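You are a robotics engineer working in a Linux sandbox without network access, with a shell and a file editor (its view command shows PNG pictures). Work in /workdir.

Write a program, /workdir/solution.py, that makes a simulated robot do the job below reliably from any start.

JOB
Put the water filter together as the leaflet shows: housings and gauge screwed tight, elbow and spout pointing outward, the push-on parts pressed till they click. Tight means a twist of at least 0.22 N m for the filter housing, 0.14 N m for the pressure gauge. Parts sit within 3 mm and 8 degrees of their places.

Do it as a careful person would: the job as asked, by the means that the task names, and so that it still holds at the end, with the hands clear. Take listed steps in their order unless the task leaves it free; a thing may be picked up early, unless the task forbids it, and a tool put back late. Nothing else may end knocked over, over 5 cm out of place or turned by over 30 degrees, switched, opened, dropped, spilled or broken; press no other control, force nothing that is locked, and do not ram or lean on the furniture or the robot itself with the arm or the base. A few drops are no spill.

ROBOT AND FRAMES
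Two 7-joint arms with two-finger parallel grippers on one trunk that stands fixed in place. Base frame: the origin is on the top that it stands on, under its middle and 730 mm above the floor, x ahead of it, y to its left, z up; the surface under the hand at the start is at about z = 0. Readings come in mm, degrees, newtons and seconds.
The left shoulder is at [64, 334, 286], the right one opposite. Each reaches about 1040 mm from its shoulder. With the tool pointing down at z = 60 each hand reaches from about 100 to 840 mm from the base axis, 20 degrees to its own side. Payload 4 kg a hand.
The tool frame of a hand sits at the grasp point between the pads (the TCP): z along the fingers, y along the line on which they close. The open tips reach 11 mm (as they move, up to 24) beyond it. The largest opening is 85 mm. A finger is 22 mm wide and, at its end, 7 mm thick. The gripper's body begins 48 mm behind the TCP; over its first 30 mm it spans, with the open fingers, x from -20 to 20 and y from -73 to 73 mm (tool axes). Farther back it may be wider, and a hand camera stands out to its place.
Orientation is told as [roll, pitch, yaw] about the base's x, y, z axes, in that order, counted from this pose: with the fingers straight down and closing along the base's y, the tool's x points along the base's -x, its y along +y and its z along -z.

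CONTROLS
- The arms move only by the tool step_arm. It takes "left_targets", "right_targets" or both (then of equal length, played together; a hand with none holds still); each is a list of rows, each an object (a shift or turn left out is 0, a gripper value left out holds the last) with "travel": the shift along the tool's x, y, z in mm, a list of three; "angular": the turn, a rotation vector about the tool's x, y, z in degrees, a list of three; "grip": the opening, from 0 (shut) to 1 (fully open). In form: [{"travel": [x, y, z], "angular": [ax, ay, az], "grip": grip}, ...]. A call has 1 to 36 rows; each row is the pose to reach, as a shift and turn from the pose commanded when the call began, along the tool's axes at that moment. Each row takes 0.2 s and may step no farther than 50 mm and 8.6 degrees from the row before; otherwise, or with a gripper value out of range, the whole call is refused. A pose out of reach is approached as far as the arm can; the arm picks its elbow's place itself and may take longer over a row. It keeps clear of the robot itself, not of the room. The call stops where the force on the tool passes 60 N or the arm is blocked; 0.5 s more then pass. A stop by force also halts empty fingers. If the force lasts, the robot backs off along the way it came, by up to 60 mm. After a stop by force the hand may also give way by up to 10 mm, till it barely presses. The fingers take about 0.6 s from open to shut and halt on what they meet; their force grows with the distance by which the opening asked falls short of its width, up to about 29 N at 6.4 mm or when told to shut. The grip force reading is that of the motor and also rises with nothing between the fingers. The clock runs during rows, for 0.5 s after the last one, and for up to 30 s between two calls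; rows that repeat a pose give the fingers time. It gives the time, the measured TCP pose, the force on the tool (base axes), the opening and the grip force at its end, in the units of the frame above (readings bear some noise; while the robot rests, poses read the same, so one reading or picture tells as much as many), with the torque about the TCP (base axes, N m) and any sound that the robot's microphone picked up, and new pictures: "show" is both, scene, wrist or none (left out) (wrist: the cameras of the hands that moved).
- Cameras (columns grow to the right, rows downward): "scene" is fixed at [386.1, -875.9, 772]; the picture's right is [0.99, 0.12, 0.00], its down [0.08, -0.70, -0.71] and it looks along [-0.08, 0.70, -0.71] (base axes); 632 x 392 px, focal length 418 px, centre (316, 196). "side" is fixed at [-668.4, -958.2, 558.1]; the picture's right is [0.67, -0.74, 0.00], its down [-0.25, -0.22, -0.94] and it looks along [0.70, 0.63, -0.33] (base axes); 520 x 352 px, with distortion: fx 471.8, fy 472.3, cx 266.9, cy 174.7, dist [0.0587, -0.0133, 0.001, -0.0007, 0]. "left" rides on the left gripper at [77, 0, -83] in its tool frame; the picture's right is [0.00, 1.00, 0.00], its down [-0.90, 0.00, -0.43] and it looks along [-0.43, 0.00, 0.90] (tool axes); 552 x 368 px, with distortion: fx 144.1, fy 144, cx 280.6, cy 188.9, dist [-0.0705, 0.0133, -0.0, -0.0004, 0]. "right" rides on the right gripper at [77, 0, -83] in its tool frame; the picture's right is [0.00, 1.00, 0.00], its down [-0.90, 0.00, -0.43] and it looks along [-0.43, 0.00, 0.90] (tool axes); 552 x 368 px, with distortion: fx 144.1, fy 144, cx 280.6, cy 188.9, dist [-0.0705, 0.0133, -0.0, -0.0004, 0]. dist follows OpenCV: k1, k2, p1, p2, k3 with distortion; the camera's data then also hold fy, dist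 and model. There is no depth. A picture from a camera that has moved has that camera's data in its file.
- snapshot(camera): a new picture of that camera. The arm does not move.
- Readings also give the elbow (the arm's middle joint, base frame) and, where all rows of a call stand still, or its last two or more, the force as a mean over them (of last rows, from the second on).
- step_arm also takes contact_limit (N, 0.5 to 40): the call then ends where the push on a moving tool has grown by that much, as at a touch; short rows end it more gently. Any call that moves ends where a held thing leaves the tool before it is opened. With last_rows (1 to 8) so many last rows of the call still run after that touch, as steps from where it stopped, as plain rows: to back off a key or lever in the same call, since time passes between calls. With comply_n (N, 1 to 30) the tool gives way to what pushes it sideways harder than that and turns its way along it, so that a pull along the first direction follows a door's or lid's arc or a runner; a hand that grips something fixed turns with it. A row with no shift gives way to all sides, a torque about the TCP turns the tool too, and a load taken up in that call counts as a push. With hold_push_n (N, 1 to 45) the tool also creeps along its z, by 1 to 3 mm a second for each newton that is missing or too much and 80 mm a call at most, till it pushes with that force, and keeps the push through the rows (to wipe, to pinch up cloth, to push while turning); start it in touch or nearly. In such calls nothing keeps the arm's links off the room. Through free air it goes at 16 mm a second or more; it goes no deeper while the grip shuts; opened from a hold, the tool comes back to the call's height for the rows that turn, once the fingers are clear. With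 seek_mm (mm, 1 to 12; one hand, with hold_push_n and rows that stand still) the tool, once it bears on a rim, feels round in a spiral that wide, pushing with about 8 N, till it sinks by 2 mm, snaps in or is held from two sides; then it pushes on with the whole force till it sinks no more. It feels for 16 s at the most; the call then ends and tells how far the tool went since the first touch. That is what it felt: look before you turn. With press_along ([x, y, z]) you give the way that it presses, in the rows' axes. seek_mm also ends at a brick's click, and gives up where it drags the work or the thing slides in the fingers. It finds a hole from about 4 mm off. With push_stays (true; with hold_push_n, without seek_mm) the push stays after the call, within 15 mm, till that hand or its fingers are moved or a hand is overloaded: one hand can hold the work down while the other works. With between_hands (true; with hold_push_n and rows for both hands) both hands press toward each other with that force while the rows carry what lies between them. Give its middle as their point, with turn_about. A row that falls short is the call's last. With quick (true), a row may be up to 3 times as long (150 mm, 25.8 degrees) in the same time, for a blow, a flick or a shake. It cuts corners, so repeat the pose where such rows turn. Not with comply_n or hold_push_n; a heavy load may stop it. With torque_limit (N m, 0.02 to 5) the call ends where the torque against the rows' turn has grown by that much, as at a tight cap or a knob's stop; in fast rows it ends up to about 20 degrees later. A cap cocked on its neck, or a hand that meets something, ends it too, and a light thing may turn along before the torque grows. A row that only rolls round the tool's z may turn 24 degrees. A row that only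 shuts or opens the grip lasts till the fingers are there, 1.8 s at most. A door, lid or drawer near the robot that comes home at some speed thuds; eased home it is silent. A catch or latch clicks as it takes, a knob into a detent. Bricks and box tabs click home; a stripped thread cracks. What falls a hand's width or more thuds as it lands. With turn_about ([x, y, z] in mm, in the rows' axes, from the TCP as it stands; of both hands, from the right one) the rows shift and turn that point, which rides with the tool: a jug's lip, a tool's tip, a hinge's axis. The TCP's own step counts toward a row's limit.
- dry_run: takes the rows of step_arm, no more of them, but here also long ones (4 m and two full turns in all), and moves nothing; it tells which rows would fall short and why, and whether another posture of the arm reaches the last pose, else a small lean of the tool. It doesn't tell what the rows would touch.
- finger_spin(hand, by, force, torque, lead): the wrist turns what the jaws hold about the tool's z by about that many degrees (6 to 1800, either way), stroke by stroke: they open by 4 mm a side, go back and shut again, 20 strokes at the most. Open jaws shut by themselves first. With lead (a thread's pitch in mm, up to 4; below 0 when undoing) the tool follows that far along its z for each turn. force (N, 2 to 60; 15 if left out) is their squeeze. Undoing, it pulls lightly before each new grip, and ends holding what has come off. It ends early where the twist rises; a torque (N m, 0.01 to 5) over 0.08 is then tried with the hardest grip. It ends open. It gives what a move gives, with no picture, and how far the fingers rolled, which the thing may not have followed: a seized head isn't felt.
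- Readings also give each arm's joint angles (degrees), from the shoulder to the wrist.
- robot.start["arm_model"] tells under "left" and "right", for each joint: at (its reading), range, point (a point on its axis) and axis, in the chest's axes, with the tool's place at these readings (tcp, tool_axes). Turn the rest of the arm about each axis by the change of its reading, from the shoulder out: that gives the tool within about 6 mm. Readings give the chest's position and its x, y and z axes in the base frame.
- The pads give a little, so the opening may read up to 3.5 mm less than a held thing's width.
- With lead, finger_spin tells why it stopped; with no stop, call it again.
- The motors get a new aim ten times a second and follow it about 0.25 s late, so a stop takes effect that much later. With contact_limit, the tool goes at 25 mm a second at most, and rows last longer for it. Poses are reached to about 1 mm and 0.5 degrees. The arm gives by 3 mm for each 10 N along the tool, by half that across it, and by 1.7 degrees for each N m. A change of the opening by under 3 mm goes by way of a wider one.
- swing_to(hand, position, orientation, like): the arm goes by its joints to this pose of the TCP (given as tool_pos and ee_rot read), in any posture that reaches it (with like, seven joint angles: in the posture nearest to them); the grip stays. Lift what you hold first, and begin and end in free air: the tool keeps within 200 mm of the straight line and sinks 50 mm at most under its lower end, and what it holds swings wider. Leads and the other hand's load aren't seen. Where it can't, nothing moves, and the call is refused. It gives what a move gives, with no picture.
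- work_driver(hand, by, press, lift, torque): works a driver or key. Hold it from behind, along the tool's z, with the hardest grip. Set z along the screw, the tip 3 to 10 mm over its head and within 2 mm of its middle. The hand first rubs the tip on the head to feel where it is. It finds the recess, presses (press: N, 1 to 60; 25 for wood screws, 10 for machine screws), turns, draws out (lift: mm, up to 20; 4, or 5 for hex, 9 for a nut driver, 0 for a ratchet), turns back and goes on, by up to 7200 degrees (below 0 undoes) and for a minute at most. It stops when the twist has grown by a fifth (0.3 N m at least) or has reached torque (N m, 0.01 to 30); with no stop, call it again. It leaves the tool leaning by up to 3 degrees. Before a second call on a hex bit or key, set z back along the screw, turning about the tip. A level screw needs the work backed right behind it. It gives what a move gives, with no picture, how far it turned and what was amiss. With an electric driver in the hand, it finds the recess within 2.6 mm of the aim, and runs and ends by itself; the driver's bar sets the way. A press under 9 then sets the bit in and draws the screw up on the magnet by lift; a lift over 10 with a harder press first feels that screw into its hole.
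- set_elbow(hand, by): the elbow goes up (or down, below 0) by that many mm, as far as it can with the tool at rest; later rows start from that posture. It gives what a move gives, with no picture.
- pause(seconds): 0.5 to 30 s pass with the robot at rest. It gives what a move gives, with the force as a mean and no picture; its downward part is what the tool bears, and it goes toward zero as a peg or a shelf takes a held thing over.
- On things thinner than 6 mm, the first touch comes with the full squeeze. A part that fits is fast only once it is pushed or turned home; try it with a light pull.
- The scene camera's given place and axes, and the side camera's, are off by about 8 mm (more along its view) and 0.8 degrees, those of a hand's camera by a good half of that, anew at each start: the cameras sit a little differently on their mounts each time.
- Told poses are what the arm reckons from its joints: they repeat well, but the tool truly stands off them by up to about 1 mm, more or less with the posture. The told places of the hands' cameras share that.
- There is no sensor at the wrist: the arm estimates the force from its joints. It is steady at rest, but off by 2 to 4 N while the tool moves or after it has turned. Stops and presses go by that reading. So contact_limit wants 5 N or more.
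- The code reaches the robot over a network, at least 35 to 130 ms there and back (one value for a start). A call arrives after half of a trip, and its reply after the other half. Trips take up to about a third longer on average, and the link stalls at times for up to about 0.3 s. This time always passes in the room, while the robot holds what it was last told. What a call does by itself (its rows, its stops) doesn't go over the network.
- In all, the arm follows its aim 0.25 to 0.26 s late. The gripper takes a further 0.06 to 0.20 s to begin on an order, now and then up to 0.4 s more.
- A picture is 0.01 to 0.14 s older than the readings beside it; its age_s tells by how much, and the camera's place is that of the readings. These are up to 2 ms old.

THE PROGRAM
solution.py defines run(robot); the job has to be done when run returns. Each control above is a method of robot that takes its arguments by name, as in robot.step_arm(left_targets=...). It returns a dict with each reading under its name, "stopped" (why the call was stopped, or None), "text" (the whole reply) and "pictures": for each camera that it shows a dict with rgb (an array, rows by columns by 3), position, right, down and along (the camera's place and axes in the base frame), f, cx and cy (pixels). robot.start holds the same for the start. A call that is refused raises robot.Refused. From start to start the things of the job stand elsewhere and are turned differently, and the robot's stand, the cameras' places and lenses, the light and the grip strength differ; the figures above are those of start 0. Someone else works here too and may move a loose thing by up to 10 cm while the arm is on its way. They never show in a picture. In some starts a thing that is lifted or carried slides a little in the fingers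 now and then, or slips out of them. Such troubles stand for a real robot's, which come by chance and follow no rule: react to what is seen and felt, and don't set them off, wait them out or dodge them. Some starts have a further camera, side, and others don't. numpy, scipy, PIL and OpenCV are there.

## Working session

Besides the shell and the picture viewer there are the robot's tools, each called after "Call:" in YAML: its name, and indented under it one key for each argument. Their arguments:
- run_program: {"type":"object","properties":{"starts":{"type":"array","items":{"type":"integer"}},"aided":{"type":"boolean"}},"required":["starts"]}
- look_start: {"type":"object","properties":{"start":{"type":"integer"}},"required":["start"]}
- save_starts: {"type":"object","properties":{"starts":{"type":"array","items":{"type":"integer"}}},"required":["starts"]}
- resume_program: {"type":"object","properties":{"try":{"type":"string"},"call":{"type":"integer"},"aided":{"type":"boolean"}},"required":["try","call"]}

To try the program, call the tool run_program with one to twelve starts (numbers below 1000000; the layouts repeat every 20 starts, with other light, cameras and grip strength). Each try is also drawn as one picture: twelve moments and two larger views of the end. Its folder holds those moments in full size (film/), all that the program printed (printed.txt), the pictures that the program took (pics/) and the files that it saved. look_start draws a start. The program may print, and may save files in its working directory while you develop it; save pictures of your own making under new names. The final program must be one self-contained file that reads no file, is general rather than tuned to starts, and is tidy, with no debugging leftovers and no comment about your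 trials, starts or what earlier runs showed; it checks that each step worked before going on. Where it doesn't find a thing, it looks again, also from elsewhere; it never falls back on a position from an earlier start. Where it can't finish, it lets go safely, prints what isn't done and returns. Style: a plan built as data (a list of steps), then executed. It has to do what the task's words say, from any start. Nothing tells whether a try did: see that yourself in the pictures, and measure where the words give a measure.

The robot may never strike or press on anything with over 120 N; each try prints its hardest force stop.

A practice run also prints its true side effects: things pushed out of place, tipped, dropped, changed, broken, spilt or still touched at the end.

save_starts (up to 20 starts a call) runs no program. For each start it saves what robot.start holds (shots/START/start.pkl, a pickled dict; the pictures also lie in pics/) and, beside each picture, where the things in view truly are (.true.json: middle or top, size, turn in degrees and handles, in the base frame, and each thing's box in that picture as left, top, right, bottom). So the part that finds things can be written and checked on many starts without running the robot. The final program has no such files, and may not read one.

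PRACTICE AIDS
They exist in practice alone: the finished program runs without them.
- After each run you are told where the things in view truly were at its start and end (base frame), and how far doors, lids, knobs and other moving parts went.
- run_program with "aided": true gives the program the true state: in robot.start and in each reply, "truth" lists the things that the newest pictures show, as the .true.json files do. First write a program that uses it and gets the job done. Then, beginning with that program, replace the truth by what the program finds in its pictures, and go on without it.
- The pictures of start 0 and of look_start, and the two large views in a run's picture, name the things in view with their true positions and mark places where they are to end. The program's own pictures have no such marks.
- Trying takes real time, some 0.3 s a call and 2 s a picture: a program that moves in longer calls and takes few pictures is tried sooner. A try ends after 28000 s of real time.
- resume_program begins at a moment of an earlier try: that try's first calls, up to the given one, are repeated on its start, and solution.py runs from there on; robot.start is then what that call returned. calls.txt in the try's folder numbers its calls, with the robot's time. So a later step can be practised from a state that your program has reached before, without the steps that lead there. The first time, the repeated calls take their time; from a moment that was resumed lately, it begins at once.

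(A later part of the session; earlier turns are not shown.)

```bash
cd /workdir; wc -l src/*; cat src/10_geometry.py src/20_parts.py
```

```text
  242 src/10_geometry.py
  115 src/20_parts.py
  225 src/30_vision.py
   64 src/40_table.py
  129 src/45_finding.py
  159 src/50_arms.py
   70 src/60_grasps.py
  183 src/70_bench.py
  344 src/80_work.py
 1531 total
"""Puts the water filter together, in the order of its leaflet.

Lengths are in mm, angles in degrees, and poses are 4 x 4 matrices.  A part's
own frame sits at the middle of its underside, with z along its axis.
"""
import re
from collections import Counter
from dataclasses import dataclass
from functools import lru_cache
from itertools import product

import cv2
import numpy as np
from scipy import ndimage, optimize
from scipy.spatial.transform import Rotation

# ---------------------------------------------------------------- geometry

UP = np.array([0.0, 0.0, 1.0])


def shift(x=0.0, y=0.0, z=0.0):
    pose = np.eye(4)
    pose[:3, 3] = x, y, z
    return pose


def turn(x=0.0, y=0.0, z=0.0):
    """The turn by a rotation vector."""
    pose = np.eye(4)
    pose[:3, :3] = cv2.Rodrigues(np.radians([x, y, z]))[0]
    return pose


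def nudge(six):
    return shift(*six[:3]) @ turn(*six[3:])


def inverse(pose):
    return np.linalg.inv(pose)


def carry(pose, points):
    return np.asarray(points, float) @ pose[:3, :3].T + pose[:3, 3]


def unit(vectors):
    return vectors / np.maximum(np.linalg.norm(vectors, axis=-1, keepdims=True), 1e-9)


def wrap(angle, period=360):
    return (angle + period / 2) % period - period / 2


def heading(pose):
    return np.degrees(np.arctan2(pose[1, 0], pose[0, 0]))


def tilt(pose):
    return np.degrees(np.arccos(np.clip(pose[2, 2], -1, 1)))


def upright(pose):
    """The same place and heading, standing on the table."""
    return shift(*pose[:2, 3]) @ turn(z=heading(pose))


def rotation_vector(pose):
    return Rotation.from_matrix(pose[:3, :3]).as_rotvec(degrees=True)


def apart(a, b):
    """The level distance between two poses."""
    return np.linalg.norm(a[:2, 3] - b[:2, 3])


def lattice(*axes):
    return np.stack(np.meshgrid(*axes, indexing="ij"), -1).astype(float)


def circle(count):
    """Points of the unit circle, and its tangents there."""
    a = np.linspace(0, 2 * np.pi, count, endpoint=False)
    return np.c_[np.cos(a), np.sin(a), 0 * a], np.c_[-np.sin(a), np.cos(a), 0 * a]


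# ---------------------------------------------------------------- shapes
# edges(eye) gives points and tangents of a shape's outline as seen from eye;
# hides(eye, points) tells which points lie behind the shape;
# gaps(points) tells how far points are beside it and above it.

SKIN = 0.15


class Cylinder:
    def __init__(self, radius, bottom, top, place=np.eye(4), rims="both", sides=True, solid=True):
        self.radius, self.bottom, self.top = radius, bottom, top
        self.place, self.sides, self.solid = place, sides, solid
        self.rims = {"both": (bottom, top), "top": (top,), "bottom": (bottom,), "none": ()}[rims]

    def edges(self, eye):
        ring, along = circle(int(12 + 1.5 * self.radius))
        points = [ring * self.radius + z * UP for z in self.rims]
        tangents = [along] * len(points)
        if self.sides:
            towards = np.arctan2(eye[1], eye[0])
            aside = np.arccos(self.radius / max(np.hypot(*eye[:2]), self.radius))
            heights = np.linspace(self.bottom, self.top, int(4 + (self.top - self.bottom) / 5))[1:-1]
            for a in (towards - aside, towards + aside):
                points.append(lattice([self.radius * np.cos(a)], [self.radius * np.sin(a)], heights)[0, 0])
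                tangents.append(np.tile(UP, (len(heights), 1)))
        return np.vstack(points), np.vstack(tangents)

    def hides(self, eye, points):
        ray = points - eye + 1e-9
        a, b = (ray[:, :2] ** 2).sum(1), ray[:, :2] @ eye[:2]
        square = b * b - a * (eye[:2] @ eye[:2] - (self.radius - SKIN) ** 2)
        root = np.sqrt(np.maximum(square, 0))
        ends = (np.array([[self.bottom + SKIN], [self.top - SKIN]]) - eye[2]) / ray[:, 2]
        enter = np.maximum((-b - root) / a, ends.min(0))
        leave = np.minimum((-b + root) / a, ends.max(0))
        return (enter < leave) & (enter < 1) & (leave > 0)

    def gaps(self, points):
        return np.hypot(points[:, 0], points[:, 1]) - self.radius, points[:, 2] - self.top


class Block:
    def __init__(self, low, high, place=np.eye(4), top_only=False, solid=True):
        self.low, self.high = np.array(low, float), np.array(high, float)
        self.place, self.solid = place, solid
        points, tangents = [], []
        for axis in range(2 if top_only else 3):
            spans = [(0, 1), (0, 1), (1,) if top_only else (0, 1)]
            spans[axis] = np.linspace(0.1, 0.9, int(4 + (high[axis] - low[axis]) / 9))
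            points.append(self.low + lattice(*spans).reshape(-1, 3) * (self.high - self.low))
            tangents.append(np.tile(np.eye(3)[axis], (len(points[-1]), 1)))
        self.lines = np.vstack(points), np.vstack(tangents)

    def edges(self, eye):
        return self.lines

    def hides(self, eye, points):
        ray = points - eye + 1e-9
        ends = np.stack([(self.low + SKIN - eye) / ray, (self.high - SKIN - eye) / ray])
        enter, leave = ends.min(0).max(1), ends.max(0).min(1)
        return (enter < leave) & (enter < 1) & (leave > 0)

    def gaps(self, points):
        beyond = np.maximum(np.maximum(self.low - points, points - self.high), 0)
        return np.hypot(beyond[:, 0], beyond[:, 1]), points[:, 2] - self.high[2]


class Hoop:
    """A ring of round cord."""
    place, solid = np.eye(4), False

    def __init__(self, radius, cord):
        self.radius, self.cord = radius, cord

    def edges(self, eye):
        ring, along = circle(48)
        core = ring * self.radius + self.cord * UP
        aside = self.cord * unit(np.cross(along, core - eye))
        return np.vstack([core + aside, core - aside]), np.vstack([along, along])


def rim(radius, height, place=np.eye(4)):
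    """A circle drawn on a level face."""
    return Cylinder(radius, height - 1, height, place, "top", sides=False, solid=False)


def hidden(shapes, eye, points, pose=np.eye(4)):
    behind = np.zeros(len(points), bool)
    for shape in shapes:
        if shape.solid:
            back = inverse(pose @ shape.place)
            behind |= shape.hides(carry(back, eye), carry(back, points))
    return behind


def clearance(shapes, points):
    """How far each point is from the nearest of some standing shapes."""
    nearest = np.full(len(points), 999.0)
    for shape in shapes:
        gaps = shape.gaps(carry(inverse(shape.place), points))
        nearest = np.minimum(nearest, np.hypot(*np.maximum(gaps, 0)))
    return nearest


def outline(shapes, eye):
    """The visible edge points of a model and their tangents, all in the model's frame."""
    points, tangents = [], []
    for shape in shapes:
        p, t = shape.edges(carry(inverse(shape.place), eye))
        points.append(carry(shape.place, p))
        tangents.append(t @ shape.place[:3, :3].T)
    points, tangents = np.vstack(points), np.vstack(tangents)
    seen = ~hidden(shapes, eye, points)
    return points[seen], tangents[seen]


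# ---------------------------------------------------------------- the gripper

FINGERS_DOWN = np.diag([-1.0, 1.0, -1.0, 1.0])


def tip_reach(width):
    """How far the finger tips reach beyond the TCP at this opening."""
    return np.sqrt(57 ** 2 - (width / 2 - 5) ** 2) - 32.5


def gripper_blocks(width):
    tip, half = tip_reach(width), width / 2
    blocks = [Block((-20, -40, -100), (20, 40, -48))]
    for side in (turn(), turn(z=180)):
        blocks += [Block((-11, half, tip - 38), (11, half + 7.5, tip), side),
                   Block((-8, half + 7, tip - 38), (8, half + 14, tip - 6), side),
                   Block((-17, half - 2, tip - 54), (17, half + 34, tip - 38), side),
                   Block((-19.5, max(half - 16, 0), -52), (19.5, 47 + 0.31 * width, tip - 54), side),
                   Block((-15, 20, -90), (15, 62 + 0.12 * width, -52), side)]
    return blocks


WRIST_BLOCKS = [Block((-55, -15, -118), (-28, 15, -82)),     # box on the back
                Block((64, -14, -114), (101, 14, -82)),      # hand camera
                Block((30, -45, -175), (86, 45, -135)),      # sensor head
                Block((-38, -16, -200), (38, 16, -100)),     # the round body, as three blocks
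                Block((-16, -38, -200), (16, 38, -100)),
                Block((-28, -28, -200), (28, 28, -100))]


@lru_cache
def hand_points(width):
    """Points on the edges and undersides of the hand, in the tool's frame."""
    points = []
    for block in gripper_blocks(width) + WRIST_BLOCKS:
        spans = [np.linspace(a, b, int((b - a) / 8) + 2) for a, b in zip(block.low[:2], block.high[:2])]
        points.append(carry(block.place, np.vstack([block.lines[0], lattice(*spans, block.high[2:]).reshape(-1, 3)])))
    return np.vstack(points)


# ---------------------------------------------------------------- the kit

PLATE = 26
SEDIMENT, CARBON, MINERAL = STATIONS = (-85, 30), (0, 30), (85, 30)
INLET, PRESSURE, MONTH, FLOW, OUTLET = (-116, -46), (-60, -46), (0, -46), (58, -46), (116, -46)

BASE = [Block((-139, -74.2, 0), (139, 74.2, 25), top_only=True),
        Block((-25, -12.5, 25), (25, -1.6, PLATE), top_only=True, solid=False),
        Block((60, -12.5, 25), (110, -1.6, PLATE), top_only=True, solid=False),
        *[Cylinder(23, PLATE, 41, shift(*s)) for s in STATIONS],
        *[Cylinder(6, 41, 55, shift(*s), "top") for s in STATIONS],
        Cylinder(11.1, PLATE, 40, shift(*INLET)), rim(7.5, 40, shift(*INLET)),
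        Cylinder(12, PLATE, 27, shift(*PRESSURE), "bottom", sides=False),
        Cylinder(6, PLATE, 33, shift(*MONTH)),
        Block((-11.4, -11.4, PLATE), (11.4, 11.4, 34.9), shift(*FLOW)),
        Block((-8.6, -8.6, PLATE), (8.6, 8.6, 34.9), shift(*FLOW), top_only=True, solid=False),
        Cylinder(10.4, PLATE, 33, shift(*OUTLET), "bottom"), Cylinder(6.2, 34, 52, shift(*OUTLET), "none")]


# The arms' columns and the camera pole with its bracket.
FIXTURES = [Cylinder(50, 0, 650, shift(60, 330)), Cylinder(50, 0, 650, shift(60, -330)),
            Cylinder(46, 0, 85), Block((-75, -23, 0), (66, 23, 88)), Cylinder(16, 0, 650, shift(0, 0, 85) @ turn(y=-20))]


@dataclass(frozen=True, eq=False)
class Kind:
    name: str
    radius: float
    height: float
    width: float            # between the fingers
    grip: float             # the height of the finger tips above its underside
    face: tuple             # what shows from above: colour, inner and outer radius, height
    shapes: list
    flank: str = None       # the colour of its side, where that tells it from others
    period: int = 0         # the turn after which it looks the same; 0 if it is round
    arm: tuple = None       # what stands out along its x: colour, from where to where, height


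def cartridge(colour, flank):
    shapes = [Cylinder(17.4, 0, 83, rims="bottom"), Cylinder(18, 83, 90), Cylinder(5.7, 90, 97.5, rims="top")]
    return Kind(colour + " cartridge", 18, 98, 36, 70, ("white", 9, 18, 90), shapes, flank)


RING = Kind("sealing ring", 28, 4, 56, -2, ("cord", 24, 28, 2), [Hoop(26.3, 1.9)])
WHITE, BLACK, GREEN = cartridge("white", "cream"), cartridge("black", "black"), cartridge("green", "green")
CAP = Kind("centering cap", 21.5, 15, 43, 5, ("blue", 0, 21.5, 15), [rim(21.3, 14.8)])
HOUSING = Kind("filter housing", 28, 124, 56, 104, ("white", 0, 27, 124),
               [Cylinder(25.4, 104, 124, rims="top", sides=False), Cylinder(27, 14, 104, rims="none", solid=False),
                rim(28.4, 0)])
COLLAR = Kind("spout collar", 18, 8, 36, 1.5, ("black", 11, 18, 8), [Cylinder(17.7, 0, 8), rim(11, 8)])
VALVE = Kind("valve", 11.3, 32, 16, 13, ("brass", 0, 9, 16),
             [Block((-8, -8, 0), (8, 8, 20)), Cylinder(3, 20, 30.5, rims="top")], period=90)
SCREEN = Kind("inlet screen", 7, 24, 14, 17, ("white", 0, 7, 24), [Cylinder(6.9, 0, 24)])
MARKER = Kind("month marker", 17, 14, 34, 4, ("yellow", 0, 17, 14), [Cylinder(16.7, 0.8, 14)])
GAUGE = Kind("pressure gauge", 18, 28, 36, 15, ("white", 0, 16.5, 28), [rim(17, 28)])
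KNOB = Kind("valve knob", 14.5, 18, 29, 5, ("red", 0, 14, 18), [Cylinder(13.8, 2, 18)])
ELBOW = Kind("inlet elbow", 15.5, 40, 31, 16, ("grey", 0, 14, 40),
             [Cylinder(15.4, 0, 38.7, rims="bottom"), rim(12.7, 40), Cylinder(6.9, 29, 33.2, shift(z=31) @ turn(y=90)),
              Cylinder(6.2, 15, 29, shift(z=31) @ turn(y=90), "none")], period=360, arm=("blue", 29, 34, 31))
SPOUT = Kind("spout", 13, 137, 21, 113, ("chrome", 0, 10, 137),
             [Cylinder(12.6, 0, 22, rims="bottom"), Cylinder(10.3, 22, 137, rims="top"),
              Cylinder(3.8, 10, 69, shift(z=127) @ turn(y=90), "none"), Cylinder(4, 105, 127, shift(65), "none")],
             period=360, arm=("chrome", 18, 68, 127))

# In the order in which they are looked for: those that are hard to mistake come first.
KINDS = HOUSING, CAP, GREEN, BLACK, WHITE, RING, MARKER, KNOB, GAUGE, ELBOW, COLLAR, SPOUT, SCREEN, VALVE
RACK_TOP = 17       # the rings come on the bars of a rack


@dataclass(eq=False)
class Part:
    kind: Kind
    pose: np.ndarray

    def bulk(self):
        """Standing shapes that enclose it."""
        kind = self.kind
        shapes = [Cylinder(kind.radius, 0, kind.height, self.pose)]
        if kind.arm:
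            shapes.append(Block((0, -7, kind.height - 20), (kind.arm[2] + 2, 7, kind.height - 2), self.pose))
        return shapes


@dataclass(frozen=True, eq=False)
class Step:
    """One part goes on.  Heights are those of its underside."""
    kind: Kind
    port: tuple
    mouth: float            # where it first meets what it goes on
    seat: float             # where it is home
    clicks: bool = False
    frail: bool = False     # what it goes on unlatches at a small strain
    yaw: float = 0          # on the base, for a part that is not round
    thread: tuple = None    # pitch, turns, and the twist in N m at which to stop

    def pose(self, base, height=None):
        return base @ shift(*self.port, self.seat if height is None else height) @ turn(z=self.yaw)


PLAN = [*[Step(RING, station, 41, PLATE) for station in STATIONS],
        Step(WHITE, SEDIMENT, 55, 41),
        Step(BLACK, CARBON, 55, 41),
        Step(GREEN, MINERAL, 55, 41),
        *[Step(CAP, station, 139, 131) for station in STATIONS],
        *[Step(HOUSING, station, 146, 30, thread=(3, 3, 0.45)) for station in STATIONS],
        Step(COLLAR, OUTLET, 34, PLATE),
        Step(VALVE, FLOW, 35, PLATE, clicks=True),
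        Step(SCREEN, INLET, 40, PLATE),
        Step(GAUGE, PRESSURE, 40, 29, thread=(1.5, 4, 0.3)),
        Step(MARKER, MONTH, 34, PLATE, clicks=True),
        Step(KNOB, FLOW, 57, 46, clicks=True, frail=True),
        Step(ELBOW, INLET, 50, PLATE, clicks=True, yaw=180),
        Step(SPOUT, OUTLET, 54, 34, clicks=True)]
```

```bash
cd /workdir; cat src/50_arms.py src/60_grasps.py
```

```text
# ---------------------------------------------------------------- the arms

SHORTEST_SPAN, LONGEST_SPAN = 256, 715      # from shoulder to wrist
CLEAR_HEIGHT = 178                          # above all the parts


class Trouble(Exception):
    """Something did not work as planned."""


def tool_pose(point, yaw, lean=0):
    """The fingers down at a point, the camera towards yaw and the wrist leaning that way."""
    return shift(*point) @ turn(z=yaw) @ turn(y=lean) @ turn(x=180)


class Hand:
    def __init__(self, robot, side):
        self.robot, self.side = robot, side
        self.sounds = []
        self.held = None    # a Part, with its pose in the tool's frame
        self.grasp = None
        self.note(robot.start)
        model = robot.start["arm_model"][side]
        points = np.array([*model["point"], model["tcp"]])
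        self.shoulder = robot.start["chest position"] + points[0] * (1, 1, 0)
        self.upper_arm, self.forearm, self.length = np.linalg.norm(np.diff(points[1::2], axis=0), axis=1)
        self.sense = np.sign(model["axis"][0][2])
        self.camera = Camera(robot.start["pictures"][side], self.pose)

    def note(self, reply):
        pose = shift(*reply[self.side + "_tool_pos"])
        pose[:3, :3] = Rotation.from_euler("xyz", reply[self.side + "_ee_rot"], degrees=True).as_matrix()
        self.pose = pose @ FINGERS_DOWN
        self.width = reply[self.side + "_gripper_width"]
        self.sounds += re.findall("snap|pop|crack", str(reply.get("heard")))
        return reply

    def view(self, picture):
        return View(picture, self.camera, self.pose, self.width)

    def look(self):
        return self.view(self.robot.snapshot(camera=self.side)["pictures"][self.side])

    def wrist(self, pose):
        """From the shoulder to the wrist."""
        return pose[:3, 3] - self.length * pose[:3, 2] - self.shoulder

    def stance(self, pose):
        """The arm's bearing and level reach, and the tool's roll, pitch and side lean in the arm's plane."""
        x, y, _ = self.wrist(pose)
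        bearing = np.degrees(np.arctan2(y, x))
        local = turn(z=-bearing) @ pose @ turn(x=180)
        pitch, aside, roll = Rotation.from_matrix(local[:3, :3]).as_euler("YXZ", degrees=True)
        return bearing, np.hypot(x, y), roll, pitch, aside

    def passes(self, wrists):
        """How near the arm comes to the other arm's column with its wrist at these offsets from the shoulder."""
        way, column = wrists[..., :2], np.array([0, -2 * self.shoulder[1]])
        along = np.clip(way @ column / ((way ** 2).sum(-1) + 1), 0, 1)
        return np.linalg.norm(way * along[..., None] - column, axis=-1)

    def reaches(self, pose):
        wrist = self.wrist(pose)
        if not SHORTEST_SPAN < np.linalg.norm(wrist) < LONGEST_SPAN or self.passes(wrist) < 140:
            return False
        bearing, _, roll, _, aside = self.stance(pose)
        return abs(bearing) < 160 and abs(roll) + 1.5 * abs(aside) < 160

    def posture(self, pose):
        """Joint angles near those that reach a pose with the elbow up."""
        bearing, out, roll, pitch, _ = self.stance(pose)
        a, b, rise = self.upper_arm, self.forearm, self.wrist(pose)[2]
        bend = np.arccos(np.clip((out ** 2 + rise ** 2 - a * a - b * b) / (2 * a * b), -1, 1))
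        lift = np.arctan2(out, rise) - np.arctan2(b * np.sin(bend), a + b * np.cos(bend))
        lift, bend = np.degrees([lift, bend])
        return [self.sense * bearing, lift, 0, bend, 0, 180 + pitch - lift - bend, self.sense * roll]

    def spot(self, bearing, out, height, roll):
        point = carry(turn(z=bearing), (out, 0, height)) + self.shoulder * (1, 1, 0)
        return tool_pose(point, bearing + roll)

    def swing(self, goal):
        angles = Rotation.from_matrix((goal @ FINGERS_DOWN)[:3, :3]).as_euler("xyz", degrees=True)
        self.note(self.robot.swing_to(hand=self.side, position=goal[:3, 3].tolist(), orientation=angles.tolist(),
                                      like=list(map(float, self.posture(goal)))))
        self.check_load()

    def travel(self, goal):
        """Through free air, near the straight line but round the arm's own column."""
        self.rise()
        (a, out_a, roll_a, *_), (b, out_b, roll_b, *_) = self.stance(self.pose), self.stance(goal)
        heights, sweep = (self.pose[2, 3], goal[2, 3]), np.radians(abs(b - a))
        for share in np.linspace(0, 1, int(abs(b - a) / 45) + 2)[1:-1]:
            out = out_a * out_b * np.sin(sweep) / (out_a * np.sin(share * sweep) + out_b * np.sin(sweep - share * sweep))
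            bearing, height, roll = np.dot([(a, b), heights, (roll_a, roll_b)], (1 - share, share))
            self.swing(self.spot(bearing, np.clip(out if sweep < 3 else 0, 260, 560), height + 15, roll))
        self.swing(goal)
        self.check_at(goal)

    def check_at(self, goal):
        if np.linalg.norm(goal[:3, 3] - self.pose[:3, 3]) > 4:
            raise Trouble(f"the {self.side} hand did not get where it was sent")

    def play(self, rows, **options):
        reply = self.note(self.robot.step_arm(**{self.side + "_targets": rows}, **options))
        self.check_load()
        return reply

    def move(self, goal, pace=45, width=None, **options):
        """In a straight line, by pace mm a row."""
        way = inverse(self.pose) @ goal
        travel, angular = way[:3, 3], rotation_vector(way)
        count = min(int(max(np.linalg.norm(travel) / pace, np.linalg.norm(angular) / 8)) + 1, 36)
        grip = {} if width is None else {"grip": min(width / 85, 1)}
        return self.play([{"travel": (k * travel).tolist(), "angular": (k * angular).tolist(), **grip}
                          for k in np.linspace(0, 1, count + 1)[1:]], **options)

    def lift(self, height, **options):
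        return self.move(shift(z=height) @ self.pose, **options)

    def grip(self, width):
        self.play([{"grip": min(width / 85, 1)}])

    def press(self, force, **options):
        """Straight down."""
        return self.play([{"travel": [0, 0, 0]}] * 6, hold_push_n=force, press_along=(-self.pose[2, :3]).tolist(),
                         **options)

    def load(self):
        """The pose of the held part in the room."""
        return self.pose @ self.held.pose

    def tips(self):
        """The lowest edge of the finger tips."""
        return carry(self.pose, (np.copysign(11, -self.pose[2, 0]), 0, tip_reach(self.width)))

    def check_load(self):
        if self.held and abs(self.width - self.held.kind.width) > 4.5:
            kind, self.held = self.held.kind, None
            raise Trouble(f"the {kind.name} is not in the fingers")

    def rise(self):
        """Straight up, till the fingers and their load are above all the parts."""
        lowest = self.load()[2, 3] if self.held else self.pose[2, 3] - 20
        if lowest < CLEAR_HEIGHT - 5:
            self.lift(CLEAR_HEIGHT - lowest)

    def perch(self):
        """A pose out of the other arm's way."""
        return self.spot(55 * np.sign(self.shoulder[1]), 250, 480, 0)

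    def parked(self):
        return np.linalg.norm((self.perch() - self.pose)[:3, 3]) < 10

    def park(self):
        if not self.parked():
            self.travel(self.perch())


# ---------------------------------------------------------------- choosing grasps

LEANS = 0, 8, -8, 15, -15, 22, -22, 30, -30
YAW_STEP = 10


@dataclass(frozen=True)
class Grasp:
    """How a part sits in a hand; twist is the camera's bearing from the part's arm, if it has one."""
    hand: Hand
    lean: float
    twist: float

    def tool(self, kind, place, yaw):
        """The tool's pose on a part that stands at a place.  A leaning pad takes it nearer its low corner."""
        aside = 0.16 * self.lean
        tips = max(kind.grip, 0.4 - place[2]) + (11 - abs(aside)) * abs(np.sin(np.radians(self.lean))) * (kind.grip > 0)
        return tool_pose(place + tips * UP, yaw, self.lean) @ shift(-aside, 0, -tip_reach(kind.width))


@dataclass
class Approach:
    """The best way to bring a grasp to a place; from that yaw the hand can turn clockwise by sweep."""
    cost: float
    yaw: float
    sweep: float = 0


def approaches(part, grasps, obstacles, unknown, play, turning=False):
    """The approach of each grasp that can reach a part, with the fingers open by play beyond it.

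    unknown(points) tells which points lie in space that has not been seen to be free.
    """
    kind, place = part.kind, part.pose[:3, 3]
    near = [shape for shape in obstacles if clearance([shape], place[None])[0] < 220]
    top = place + circle(8)[0] * kind.radius + kind.height * UP

    def cost(grasp, yaw):
        hand, tool = grasp.hand, grasp.tool(kind, place, yaw)
        if not (hand.reaches(tool) and hand.reaches(shift(z=CLEAR_HEIGHT - place[2]) @ tool)):
            return np.inf
        points = carry(tool, hand_points(kind.width + play))
        room = clearance(near, points).min()
        if room < (4 if turning else 2):
            return np.inf
        blind = hidden(near, (tool @ hand.camera.mount)[:3, 3] + 30 * UP, top).mean()
        _, _, roll, _, aside = hand.stance(tool)
        return (20 / min(room, 20) + 3 * blind + min(40 * unknown(points).mean(), 5)
                + (grasp.lean / 18) ** 2 + (aside / 20) ** 2 + (roll / 200) ** 2)

    found = {}
    for grasp in grasps:
        yaws = heading(part.pose) + grasp.twist - np.arange(0, 360, kind.period or YAW_STEP)
        costs = np.array([cost(grasp, yaw) for yaw in yaws])
        ways = [Approach(c, yaw) for c, yaw in zip(costs, yaws)]
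        if turning:
            ways = [Approach(np.roll(costs, -i)[:n + 1].max() + 25 / n, yaws[i], n * YAW_STEP)
                    for i, n in product(range(len(yaws)), range(3, 25))]
        best = min(ways, key=lambda way: way.cost)
        if np.isfinite(best.cost):
            found[grasp] = best
    return found


def best_grasp(source, target):
    """The cheapest grasp that both sets of approaches have, with its cost."""
    shared = [(source[grasp].cost + target[grasp].cost, grasp) for grasp in source if grasp in target]
    return min(shared, key=lambda found: found[0], default=(np.inf, None))
```

```bash
cd /workdir; cat src/70_bench.py
```

```text
# ---------------------------------------------------------------- what is on the table

class Bench:
    """Keeps track of the base and the parts."""

    def __init__(self, robot):
        self.robot = robot
        self.hands = [Hand(robot, "left"), Hand(robot, "right")]
        self.sighted = []       # the hands whose cameras are calibrated
        self.table = Table()
        self.base = None
        self.loose, self.rack, self.done = [], [], []

    def parts(self):
        return self.loose + [Part(step.kind, step.pose(self.base)) for step in self.done]

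    def missing(self):
        known = self.parts() + [hand.held for hand in self.hands if hand.held]
        return Counter(step.kind for step in PLAN) - Counter(part.kind for part in known)

    def plate(self):
        return Block((-140, -75, 0), (140, 75, PLATE), self.base)

    def obstacles(self, part):
        """What stands around a part, leaving out what it goes on."""
        shapes = [shape for other in self.parts() if other is not part for shape in other.bulk()]
        shapes += [Cylinder(23, 0, 55, self.base @ shift(*station)) for station in STATIONS]
        shapes += [Cylinder(14, 0, 54, self.base @ shift(*port)) for port in (INLET, PRESSURE, MONTH, FLOW, OUTLET)]
        shapes = [shape for shape in shapes if apart(shape.place, part.pose) > 5]
        return shapes + FIXTURES + self.rack + [self.plate()] * int(part.pose[2, 3] < PLATE - 3)

    def screens(self, part=None):
        """What may stand in the way of a view of a part, or of the base."""
        tall = [other for other in self.parts() if other is not part and other.kind.height > 10]
        return [(FIXTURES + [shape for other in tall for shape in other.bulk()], np.eye(4))]

    def approaches(self, part, play, turning=False, grasps=None):
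        if grasps is None:
            twists = (-20, 0, 20, 160, 180, 200) if part.kind.arm else (0,)
            grasps = [Grasp(*choice) for choice in product(self.sighted, LEANS, twists)]
        obstacles = self.obstacles(part)
        heights = self.table.heights * (self.table.clearance(obstacles + part.bulk() + [self.plate()]) > 20)
        heights = ndimage.grey_dilation(ndimage.grey_opening(heights, 2), 3)
        return approaches(part, grasps, obstacles, lambda points: points[:, 2] < self.table.at(heights, points),
                          play, turning)

    def send(self, hand, goal):
        for other in self.hands:
            if other is not hand:
                other.park()
        hand.travel(goal)

    def lookouts(self, hand):
        """The cells above which a hand can hover with any roll."""
        out = self.table.distance(hand.shoulder)
        return ((out > 230) & (out < 650) & (hand.passes(self.table.grid - hand.shoulder) > 190)
                & (self.table.distance((-40, 0)) > 180) & (self.table.grid[..., 0] > 0))

    def set_up(self):
        """Finds the base, calibrates the hands' cameras on it, and then finds the parts."""
        pictures = self.robot.start["pictures"]
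        views = [hand.view(pictures[hand.side]) for hand in self.hands]
        for attempt in self.base_views(views):
            self.base = find_base(attempt)
            if self.base is not None:
                break
        else:
            raise Trouble("the filter base was not found")
        for hand in sorted(self.hands, key=lambda hand: -apart(shift(*hand.shoulder), self.base)):
            views += self.calibrate(hand)
        if not self.sighted:
            raise Trouble("the hands' cameras could not be calibrated")
        self.search([view for view in views if view.camera.white is not None], self.base, 600)

    def base_views(self, first):
        """Views in which to look for the base, from further places as they are asked for."""
        yield first
        fixed = [picture for name, picture in self.robot.start["pictures"].items() if name in ("scene", "side")]
        yield [View(picture, Camera(picture)) for picture in fixed]
        for bearing, hand in product((-35, 10, 55), self.hands):
            self.send(hand, hand.spot(bearing * np.sign(hand.shoulder[1]), 320, 340, 0))
            yield [hand.look()]

    def calibrate(self, hand):
        views = []
        aside = np.cross(UP, unit(self.base[:3, 3] - hand.shoulder * (1, 1, 0)))
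        sense = np.copysign(1, hand.stance(hand.pose)[2])
        for roll, offset in ((110, 60), (0, -100), (-110, 60)):
            away = np.where(self.lookouts(hand), self.table.distance(self.base[:3, 3] + offset * aside), np.inf)
            bearing, out, *_ = hand.stance(tool_pose(self.table.grid.reshape(-1, 3)[away.argmin()], 0))
            self.send(hand, hand.spot(bearing, out, CLEAR_HEIGHT + 17, sense * roll))
            views.append(hand.look())
        base, support = calibrate(hand.camera, views, self.base)
        if support > 0.45:
            self.base = base
            self.sighted.append(hand)
            learn_colours(views, base)
        return views

    def recognise(self, views, sure):
        """Adds the missing parts of which the views are that sure."""
        def allowed(places):
            return (self.table.at(margin, places) > 0) & (clearance(taken, places * (1, 1, 0)) > kind.radius - 4)

        margin = self.table.margin()
        for kind in KINDS:
            taken = FIXTURES + [self.plate()] + [part.bulk()[0] for part in self.loose]
            levels = (RACK_TOP, 0) if kind is RING else (0,)
            found = [sighting for level in levels if self.missing()[kind]
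                     for sighting in sightings(views, kind, level, allowed, self.screens())]
            for belief, pose in sorted(found, key=lambda sighting: -sighting[0]):
                if belief > sure and self.missing()[kind] and all(apart(pose, part.pose) > 20 for part in self.loose):
                    self.loose.append(Part(kind, pose))
        rings = [part.pose for part in self.loose if part.kind is RING and part.pose[2, 3] > RACK_TOP / 2]
        if len(rings) > 1:
            along = np.degrees(np.arctan2(*(rings[1] - rings[0])[1::-1, 3]))
            self.rack = [Block((-10, -32, -RACK_TOP), (10, 32, 0), shift(*ring[:3, 3]) @ turn(z=along))
                         for ring in rings]

    def search(self, views, centre, radius):
        """Looks around a pose from ever new places till no part is missing."""
        table, known = self.table, list(self.loose)
        for view in views:
            table.take_in(view)
        for sure in np.linspace(0.33, 0.2, 12):
            self.loose = list(known)
            self.recognise(views, sure)
            if not self.missing():
                return
            margin, away = table.margin(), table.distance(centre[:3, 3])
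            seen = sum(table.sight(view, 30, 1.3) for view in views)
            wanted = (margin > 0) * np.clip((radius + 100 - away) / 250, 0, 1) * np.exp(-seen)
            gain = cv2.GaussianBlur(wanted, (0, 0), 13) * (margin > 140) * (table.distance(self.base[:3, 3]) < 430)
            for view in views:
                gain *= np.clip(table.distance(view.holder[:3, 3]) / 120, 0.1, 1)
            gains = {hand: gain * self.lookouts(hand) * (0.6 if hand.parked() else 1) for hand in self.sighted}
            hand = max(gains, key=lambda hand: gains[hand].max())
            if not gains[hand].any():
                return
            point = table.grid.reshape(-1, 3)[gains[hand].argmax()]
            bearing, out, *_ = hand.stance(tool_pose(point, 0))
            across = np.degrees(np.arctan2(*(point - centre[:3, 3])[1::-1])) + 90
            self.send(hand, hand.spot(bearing, out, 240, wrap(across - bearing, 180)))
            views.append(hand.look())
            table.take_in(views[-1])

    def unchanged(self, view, around):
        """Whether the parts near a pose still stand where they stood; those that don't are found again."""
        gone = []
        for part in self.loose:
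            match, weight = likeness(view, part.kind, part.pose[None, :3, 3], self.screens(part))
            if apart(part.pose, around) < 200 and weight > 0.6 and match < 0.15:
                gone.append(part)
        if gone:
            self.find_again(gone, view)
        return not gone

    def find_again(self, parts, view):
        self.loose = [part for part in self.loose if part not in parts]
        self.search([view], parts[0].pose, 150)

    def follow(self, part, view):
        """Measures a part anew; tells whether it is still about where it was."""
        pose, support = fit_standing([view], part.kind, part.pose, self.screens(part))
        match, _ = likeness(view, part.kind, pose[None, :3, 3], self.screens(part))
        if support < 0.3 or match < 0.15:
            self.find_again([part], view)
            return False
        turned = wrap(heading(pose) - heading(part.pose), part.kind.period or 360)
        before, part.pose = part.pose, shift(*pose[:3, 3]) @ turn(z=heading(part.pose) + turned)
        return apart(before, pose) < 6 and abs(turned) < 12

    def follow_base(self, view, hand):
        """Measures the base anew; tells whether it is still about where it was."""
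        others = self.screens() + ([(Part(hand.held.kind, hand.load()).bulk(), np.eye(4))] if hand.held else [])
        before = self.base
        pose, support = fit([view], BASE, before, (3, 3, 0, 0, 0, 1), others=others)
        if support < 0.35:
            raise Trouble("the filter base is not where it was")
        self.base = pose
        return apart(before, pose) < 6 and abs(wrap(heading(pose) - heading(before))) < 3
```

```bash
cd /workdir; cat src/80_work.py
```

```text
# ---------------------------------------------------------------- handling the parts

OPEN_TO_TAKE, OPEN_TO_LEAVE = 16, 8     # how much wider than a part the fingers open


def stopover(bench, kind, source, target=None):
    """A free spot on which to stand a part, from which it can be taken on to the target: (cost, grasp, pose)."""
    table = bench.table
    shapes = FIXTURES + bench.rack + [bench.plate()] + [shape for part in bench.loose for shape in part.bulk()]
    room = np.minimum(table.clearance(shapes), table.margin() - 20)
    merit = np.minimum(room, 110) - 0.05 * table.distance(bench.base[:3, 3])
    for ways in filter(None, (source, target)):
        hand = min(ways, key=lambda grasp: ways[grasp].cost).hand
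        merit -= 0.5 * np.maximum(abs(table.distance(hand.shoulder) - 450) - 130, 0)
    merit[room < kind.radius + 25] = -np.inf
    found = [(np.inf, None, None)]
    while len(found) < 9 and np.isfinite(merit.max()):
        point = table.grid.reshape(-1, 3)[merit.argmax()]
        merit[table.distance(point) < 70] = -np.inf
        for yaw in range(0, 360, 90) if kind.arm else (0,):
            pose = shift(*point) @ turn(z=yaw)
            ways = bench.approaches(Part(kind, pose), OPEN_TO_TAKE)
            cost, grasp = best_grasp(source, ways)
            found.append((cost + (best_grasp(ways, target)[0] if target else 0), grasp, pose))
    return min(found, key=lambda way: way[0])


def choose(bench, step):
    """The part to take for a step, the grasp and its yaw, and where to stand it first if it needs a new grip."""
    if bench.missing()[step.kind]:
        bench.search([], bench.base, 650)
    sources = {part: bench.approaches(part, OPEN_TO_TAKE) for part in bench.loose if part.kind is step.kind}
    if not sources:
        raise Trouble(f"no {step.kind.name} was found")
    target = bench.approaches(Part(step.kind, step.pose(bench.base)), OPEN_TO_LEAVE, bool(step.thread))
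    if not target:
        raise Trouble(f"the place of the {step.kind.name} is out of reach")
    routes = [(*best_grasp(source, target), None, part) for part, source in sources.items()]
    if min(route[0] for route in routes) > min(way.cost for way in target.values()) + 10:
        routes += [(*stopover(bench, step.kind, source, target), part) for part, source in sources.items()]
    cost, grasp, stand, part = min(routes, key=lambda route: route[0])
    if not np.isfinite(cost):
        raise Trouble(f"the {step.kind.name} is out of reach")
    return part, grasp, sources[part][grasp].yaw, stand


def take(bench, part, grasp, yaw):
    """Picks a part up.  It is looked at all the way down; if it has moved, this gives up and returns False."""
    hand, kind = grasp.hand, part.kind
    twist = yaw - heading(part.pose)
    just_above = kind.height - kind.grip + 15

    def tool(above=0):
        return shift(z=above) @ grasp.tool(kind, part.pose[:3, 3], heading(part.pose) + twist)

    bench.send(hand, tool(CLEAR_HEIGHT - part.pose[2, 3]))
    view = hand.look()
    bench.table.take_in(view)
    if not (bench.unchanged(view, part.pose) and bench.follow(part, view)):
        return False
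    hand.move(tool(just_above), width=kind.width + OPEN_TO_TAKE)
    hand.check_at(tool(just_above))
    if not bench.follow(part, hand.look()):
        return False
    hand.move(tool(just_above - 10))
    hand.move(tool(), pace=5, contact_limit=10)
    if not bench.follow(part, hand.look()):
        return False
    hand.check_at(tool())
    hand.grip(0)
    hand.held = Part(kind, inverse(hand.pose) @ part.pose @ turn(z=twist - grasp.twist))
    hand.held.pose[1, 3] = 0
    hand.grasp = grasp
    hand.check_load()
    bench.loose.remove(part)
    hand.rise()
    return True


def measure_load(hand, view):
    """Measures how the held part sits in the fingers; it may have slid or swung between the pads."""
    kind, pose = hand.held.kind, hand.held.pose
    level = tool_pose(carry(hand.pose, (0, 0, tip_reach(kind.width) - 8)), heading(hand.pose))
    pivot = inverse(hand.pose) @ level

    def moved(p):
        return pivot @ nudge(p) @ inverse(pivot) @ pose

    def placed(p, view):
        return inverse(view.camera.mount) @ moved(p)

    spin = 3 * bool(kind.arm)
    firm, firm_support = align([view], kind.shapes, placed, (1, 0.5, 0.1, 0, 0.1, spin), (3, 2, 2))
    slid, slid_support = align([view], kind.shapes, placed, (4, 0.5, 4, 0, 4, spin), (9, 7, 5, 4, 3, 2, 2))
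    hand.held.pose = moved(slid if slid_support > firm_support + 0.12 else firm)


def bring(bench, hand, pose, turning=False):
    """Carries the held part high above a pose; returns its approach, with the yaw as the part's on that pose."""
    way = bench.approaches(Part(hand.held.kind, pose), OPEN_TO_LEAVE, turning, [hand.grasp]).get(hand.grasp)
    if not way:
        raise Trouble(f"there is no room to put the {hand.held.kind.name} down")
    way.yaw -= heading(pose) + hand.grasp.twist
    bench.send(hand, shift(z=CLEAR_HEIGHT - pose[2, 3]) @ pose @ turn(z=way.yaw) @ inverse(hand.held.pose))
    return way


def let_go(hand):
    kind, hand.held = hand.held.kind, None
    hand.grip(kind.width + OPEN_TO_LEAVE)
    hand.move(shift(z=kind.height - kind.grip + 25) @ hand.pose, pace=15)


def stand_down(bench, hand, pose):
    """Stands the held part on the table."""
    kind = hand.held.kind
    pose = pose @ turn(z=bring(bench, hand, pose).yaw)
    measure_load(hand, hand.look())
    hand.move(shift(z=12) @ pose @ inverse(hand.held.pose))
    hand.move(shift(z=-18) @ hand.pose, pace=2, contact_limit=6)
    let_go(hand)
    bench.loose.append(Part(kind, pose))


def line_up(bench, hand, step):
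    """Brings the held part just above its place on the base, by sight; returns the approach."""
    def tool(height):
        return step.pose(bench.base, height) @ turn(z=way.yaw) @ inverse(hand.held.pose)

    for _ in range(3):
        way = bring(bench, hand, step.pose(bench.base), bool(step.thread))
        for above in (12, 4, 4, 4):
            view = hand.look()
            measure_load(hand, view)
            if not bench.follow_base(view, hand):
                break
            close = above < 12 and apart(hand.load(), step.pose(bench.base)) < 2.5
            hand.move(tool(step.mouth + above))
            hand.check_at(tool(step.mouth + above))
            if close:
                return way
    raise Trouble(f"the {step.kind.name} could not be lined up")


def peck(hand, aim):
    """A part that has caught on a rim is lifted and set down at ever new spots round the aim, till it sinks."""
    caught = hand.pose[2, 3]
    spots = lattice(range(-3, 4), range(-3, 4)).reshape(-1, 2) @ ((0.8, 0), (0.4, 0.7))
    for spot in sorted(spots, key=np.linalg.norm)[:37]:
        hand.lift(5)
        hand.move(shift(*spot, caught + 1.5 - aim[2, 3]) @ aim)
        hand.move(shift(*spot, caught - 3.5 - aim[2, 3]) @ aim, pace=2)
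        if hand.pose[2, 3] < caught - 1.7:
            return
        caught = hand.pose[2, 3]
    raise Trouble(f"the {hand.held.kind.name} finds no way on")


def put_on(hand, step):
    """Lowers the held part to its seat or to the start of its thread; on a frail part it stops short of the seat."""
    hand.sounds.clear()
    aim = hand.pose
    rest = step.seat + (step.thread[0] * step.thread[1] if step.thread else 5 * step.frail)
    end = aim[2, 3] - min(hand.load()[2, 3] - rest, hand.tips()[2] - PLATE)
    for _ in range(4):
        hand.lift(end - 1.5 - hand.pose[2, 3], pace=1.5 if step.frail else 3, contact_limit=6)
        if not step.frail:
            hand.press(7)
        if hand.pose[2, 3] < end + 3:
            return
        peck(hand, aim)
    raise Trouble(f"the {step.kind.name} does not go on")


def press_till_click(hand, travel):
    """Goes down in small steps, so that the push ends with the click."""
    before = len(hand.sounds)
    for _ in range(travel):
        hand.lift(-1)
        if hand.sounds[before:]:
            break
    hand.lift(travel + 5)


def tap(hand, top):
    """Presses on a point with the edge of the shut fingers."""
    hand.grip(0)
    if tilt(hand.pose @ FINGERS_DOWN) < 4:
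        hand.move(max(hand.pose @ turn(y=5), hand.pose @ turn(y=-5), key=hand.reaches))
    hand.move(shift(*(top + 3 * UP - hand.tips())) @ hand.pose, pace=10)
    press_till_click(hand, 11)


def fit_gently(bench, hand, step):
    """Drops a part onto a frail one and taps it home.

    A frail part that has unlatched does not latch again under its load, so that is lifted off and used to press it.
    """
    held = hand.held
    for _ in range(6):
        line_up(bench, hand, step)
        put_on(hand, step)
        seated = shift(z=step.seat - hand.load()[2, 3]) @ hand.pose
        if not hand.sounds:
            let_go(hand)
        if not hand.sounds:
            tap(hand, carry(seated @ held.pose, step.kind.height * UP))
        if "snap" in hand.sounds:
            if "pop" in hand.sounds:
                print("VALVE LOOSE")
            return
        if not hand.held:
            hand.move(shift(z=25) @ seated, width=step.kind.width + OPEN_TO_LEAVE)
            hand.move(seated, pace=5)
            hand.held = held
            hand.grip(0)
        hand.lift(step.mouth + 6 - hand.load()[2, 3], pace=3)
        for height in (step.mouth + 6, step.mouth + 2):
            hand.move(shift(z=height - step.seat) @ seated @ shift(y=8))
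        press_till_click(hand, 9)
    raise Trouble(f"the {step.kind.name} does not click home")


def click_home(hand, step):
    for force in (12, 20):
        if hand.sounds[-1:] != ["snap"]:
            hand.press(force)
    if hand.sounds[-1:] != ["snap"]:
        raise Trouble(f"the {step.kind.name} does not click home")
    top = carry(hand.load(), step.kind.height * UP)
    let_go(hand)
    for _ in range(3):
        if "pop" in hand.sounds:
            hand.sounds.clear()
            tap(hand, top)


def stroke(hand, axis, angle, sink, **options):
    """Turns the hand clockwise about an upright axis while it sinks; returns how far it turned, and if it was stopped."""
    start = hand.pose
    down, about = -start[2, :3], carry(inverse(start), axis)
    pace = 8
    if tilt(start @ FINGERS_DOWN) < 2:
        down, about, pace = UP, np.zeros(3), 16 if angle > 0 else 24
    rows = [{"travel": (k * sink * down).tolist(), "angular": (k * angle * down).tolist()}
            for k in np.linspace(0, 1, int(abs(angle) / pace) + 2)[1:]]
    stopped = hand.play(rows, turn_about=about.tolist(), **options)["stopped"]
    return angle / 2 + wrap(heading(start) - heading(hand.pose) - angle / 2), bool(stopped)


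def screw_tight(hand, step, sweep):
    """Turns the held part down its thread, stroke by stroke, till the twist stops the hand twice running."""
    pitch, turns, torque = step.thread
    held, first, axis = hand.held, hand.pose, hand.load()[:3, 3]
    total, stops = 0, 0
    while total < 360 * turns + 540:
        turned, stopped = stroke(hand, axis, sweep, pitch * sweep / 360, torque_limit=torque)
        total += turned
        stops = stops * (turned < 30) + 1 if stopped else 0
        if stops == 2:
            if total < 360 * (turns - 1.5) or hand.sounds["crack"]:
                break
            return
        hand.held = None
        hand.grip(step.kind.width + OPEN_TO_LEAVE)
        if stopped and turned < sweep - 35:
            turned = 0
        stroke(hand, axis, -turned, 0)
        hand.move(shift(z=-pitch * min(total / 360, turns)) @ first)
        hand.held = held
        hand.grip(0)
    print("NOT TIGHT", step.kind.name, total)


def check_seated(bench, hand, step):
    view = hand.look()
    pose, support = fit([view], step.kind.shapes, step.pose(bench.base), (2, 2, 0, 0, 0, 4 * bool(step.kind.arm)),
                        (3, 2, 2), bench.screens() + [(BASE, bench.base)])
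    if support < 0.3 or apart(pose, step.pose(bench.base)) > 3:
        print("NOT SEATED", step.kind.name)


def fetch(bench, step):
    """Takes a part for a step, with a new grip on the way if need be; returns the hand that has it."""
    for _ in range(8):
        part, grasp, yaw, stand = choose(bench, step)
        if take(bench, part, grasp, yaw):
            if stand is None:
                return grasp.hand
            stand_down(bench, grasp.hand, stand)
    raise Trouble(f"the {step.kind.name} could not be picked up")


def fit_part(bench, hand, step):
    if step.frail:
        fit_gently(bench, hand, step)
        return
    way = line_up(bench, hand, step)
    put_on(hand, step)
    if step.clicks:
        click_home(hand, step)
        return
    if step.thread:
        screw_tight(hand, step, way.sweep)
    else:
        hand.press(3)
    let_go(hand)


def back_off(bench):
    """Lifts the hands clear and stands what they hold on the table."""
    for hand in bench.hands:
        if hand.held:
            hand.lift(20, pace=3)
            hand.rise()
            _, _, pose = stopover(bench, hand.held.kind, {hand.grasp: Approach(0, 0)})
            stand_down(bench, hand, pose)
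        hand.rise()


def carry_out(bench, step):
    for attempts_left in reversed(range(3)):
        try:
            hand = fetch(bench, step)
            fit_part(bench, hand, step)
            check_seated(bench, hand, step)
            return
        except (Trouble, bench.robot.Refused):
            back_off(bench)
            if not attempts_left:
                raise


def run(robot):
    bench = Bench(robot)
    try:
        bench.set_up()
        for step in PLAN[len(bench.done):]:
            carry_out(bench, step)
            bench.done.append(step)
    except (Trouble, robot.Refused) as trouble:
        print("Stopped:", trouble)
    for hand in bench.hands:
        hand.park()
```

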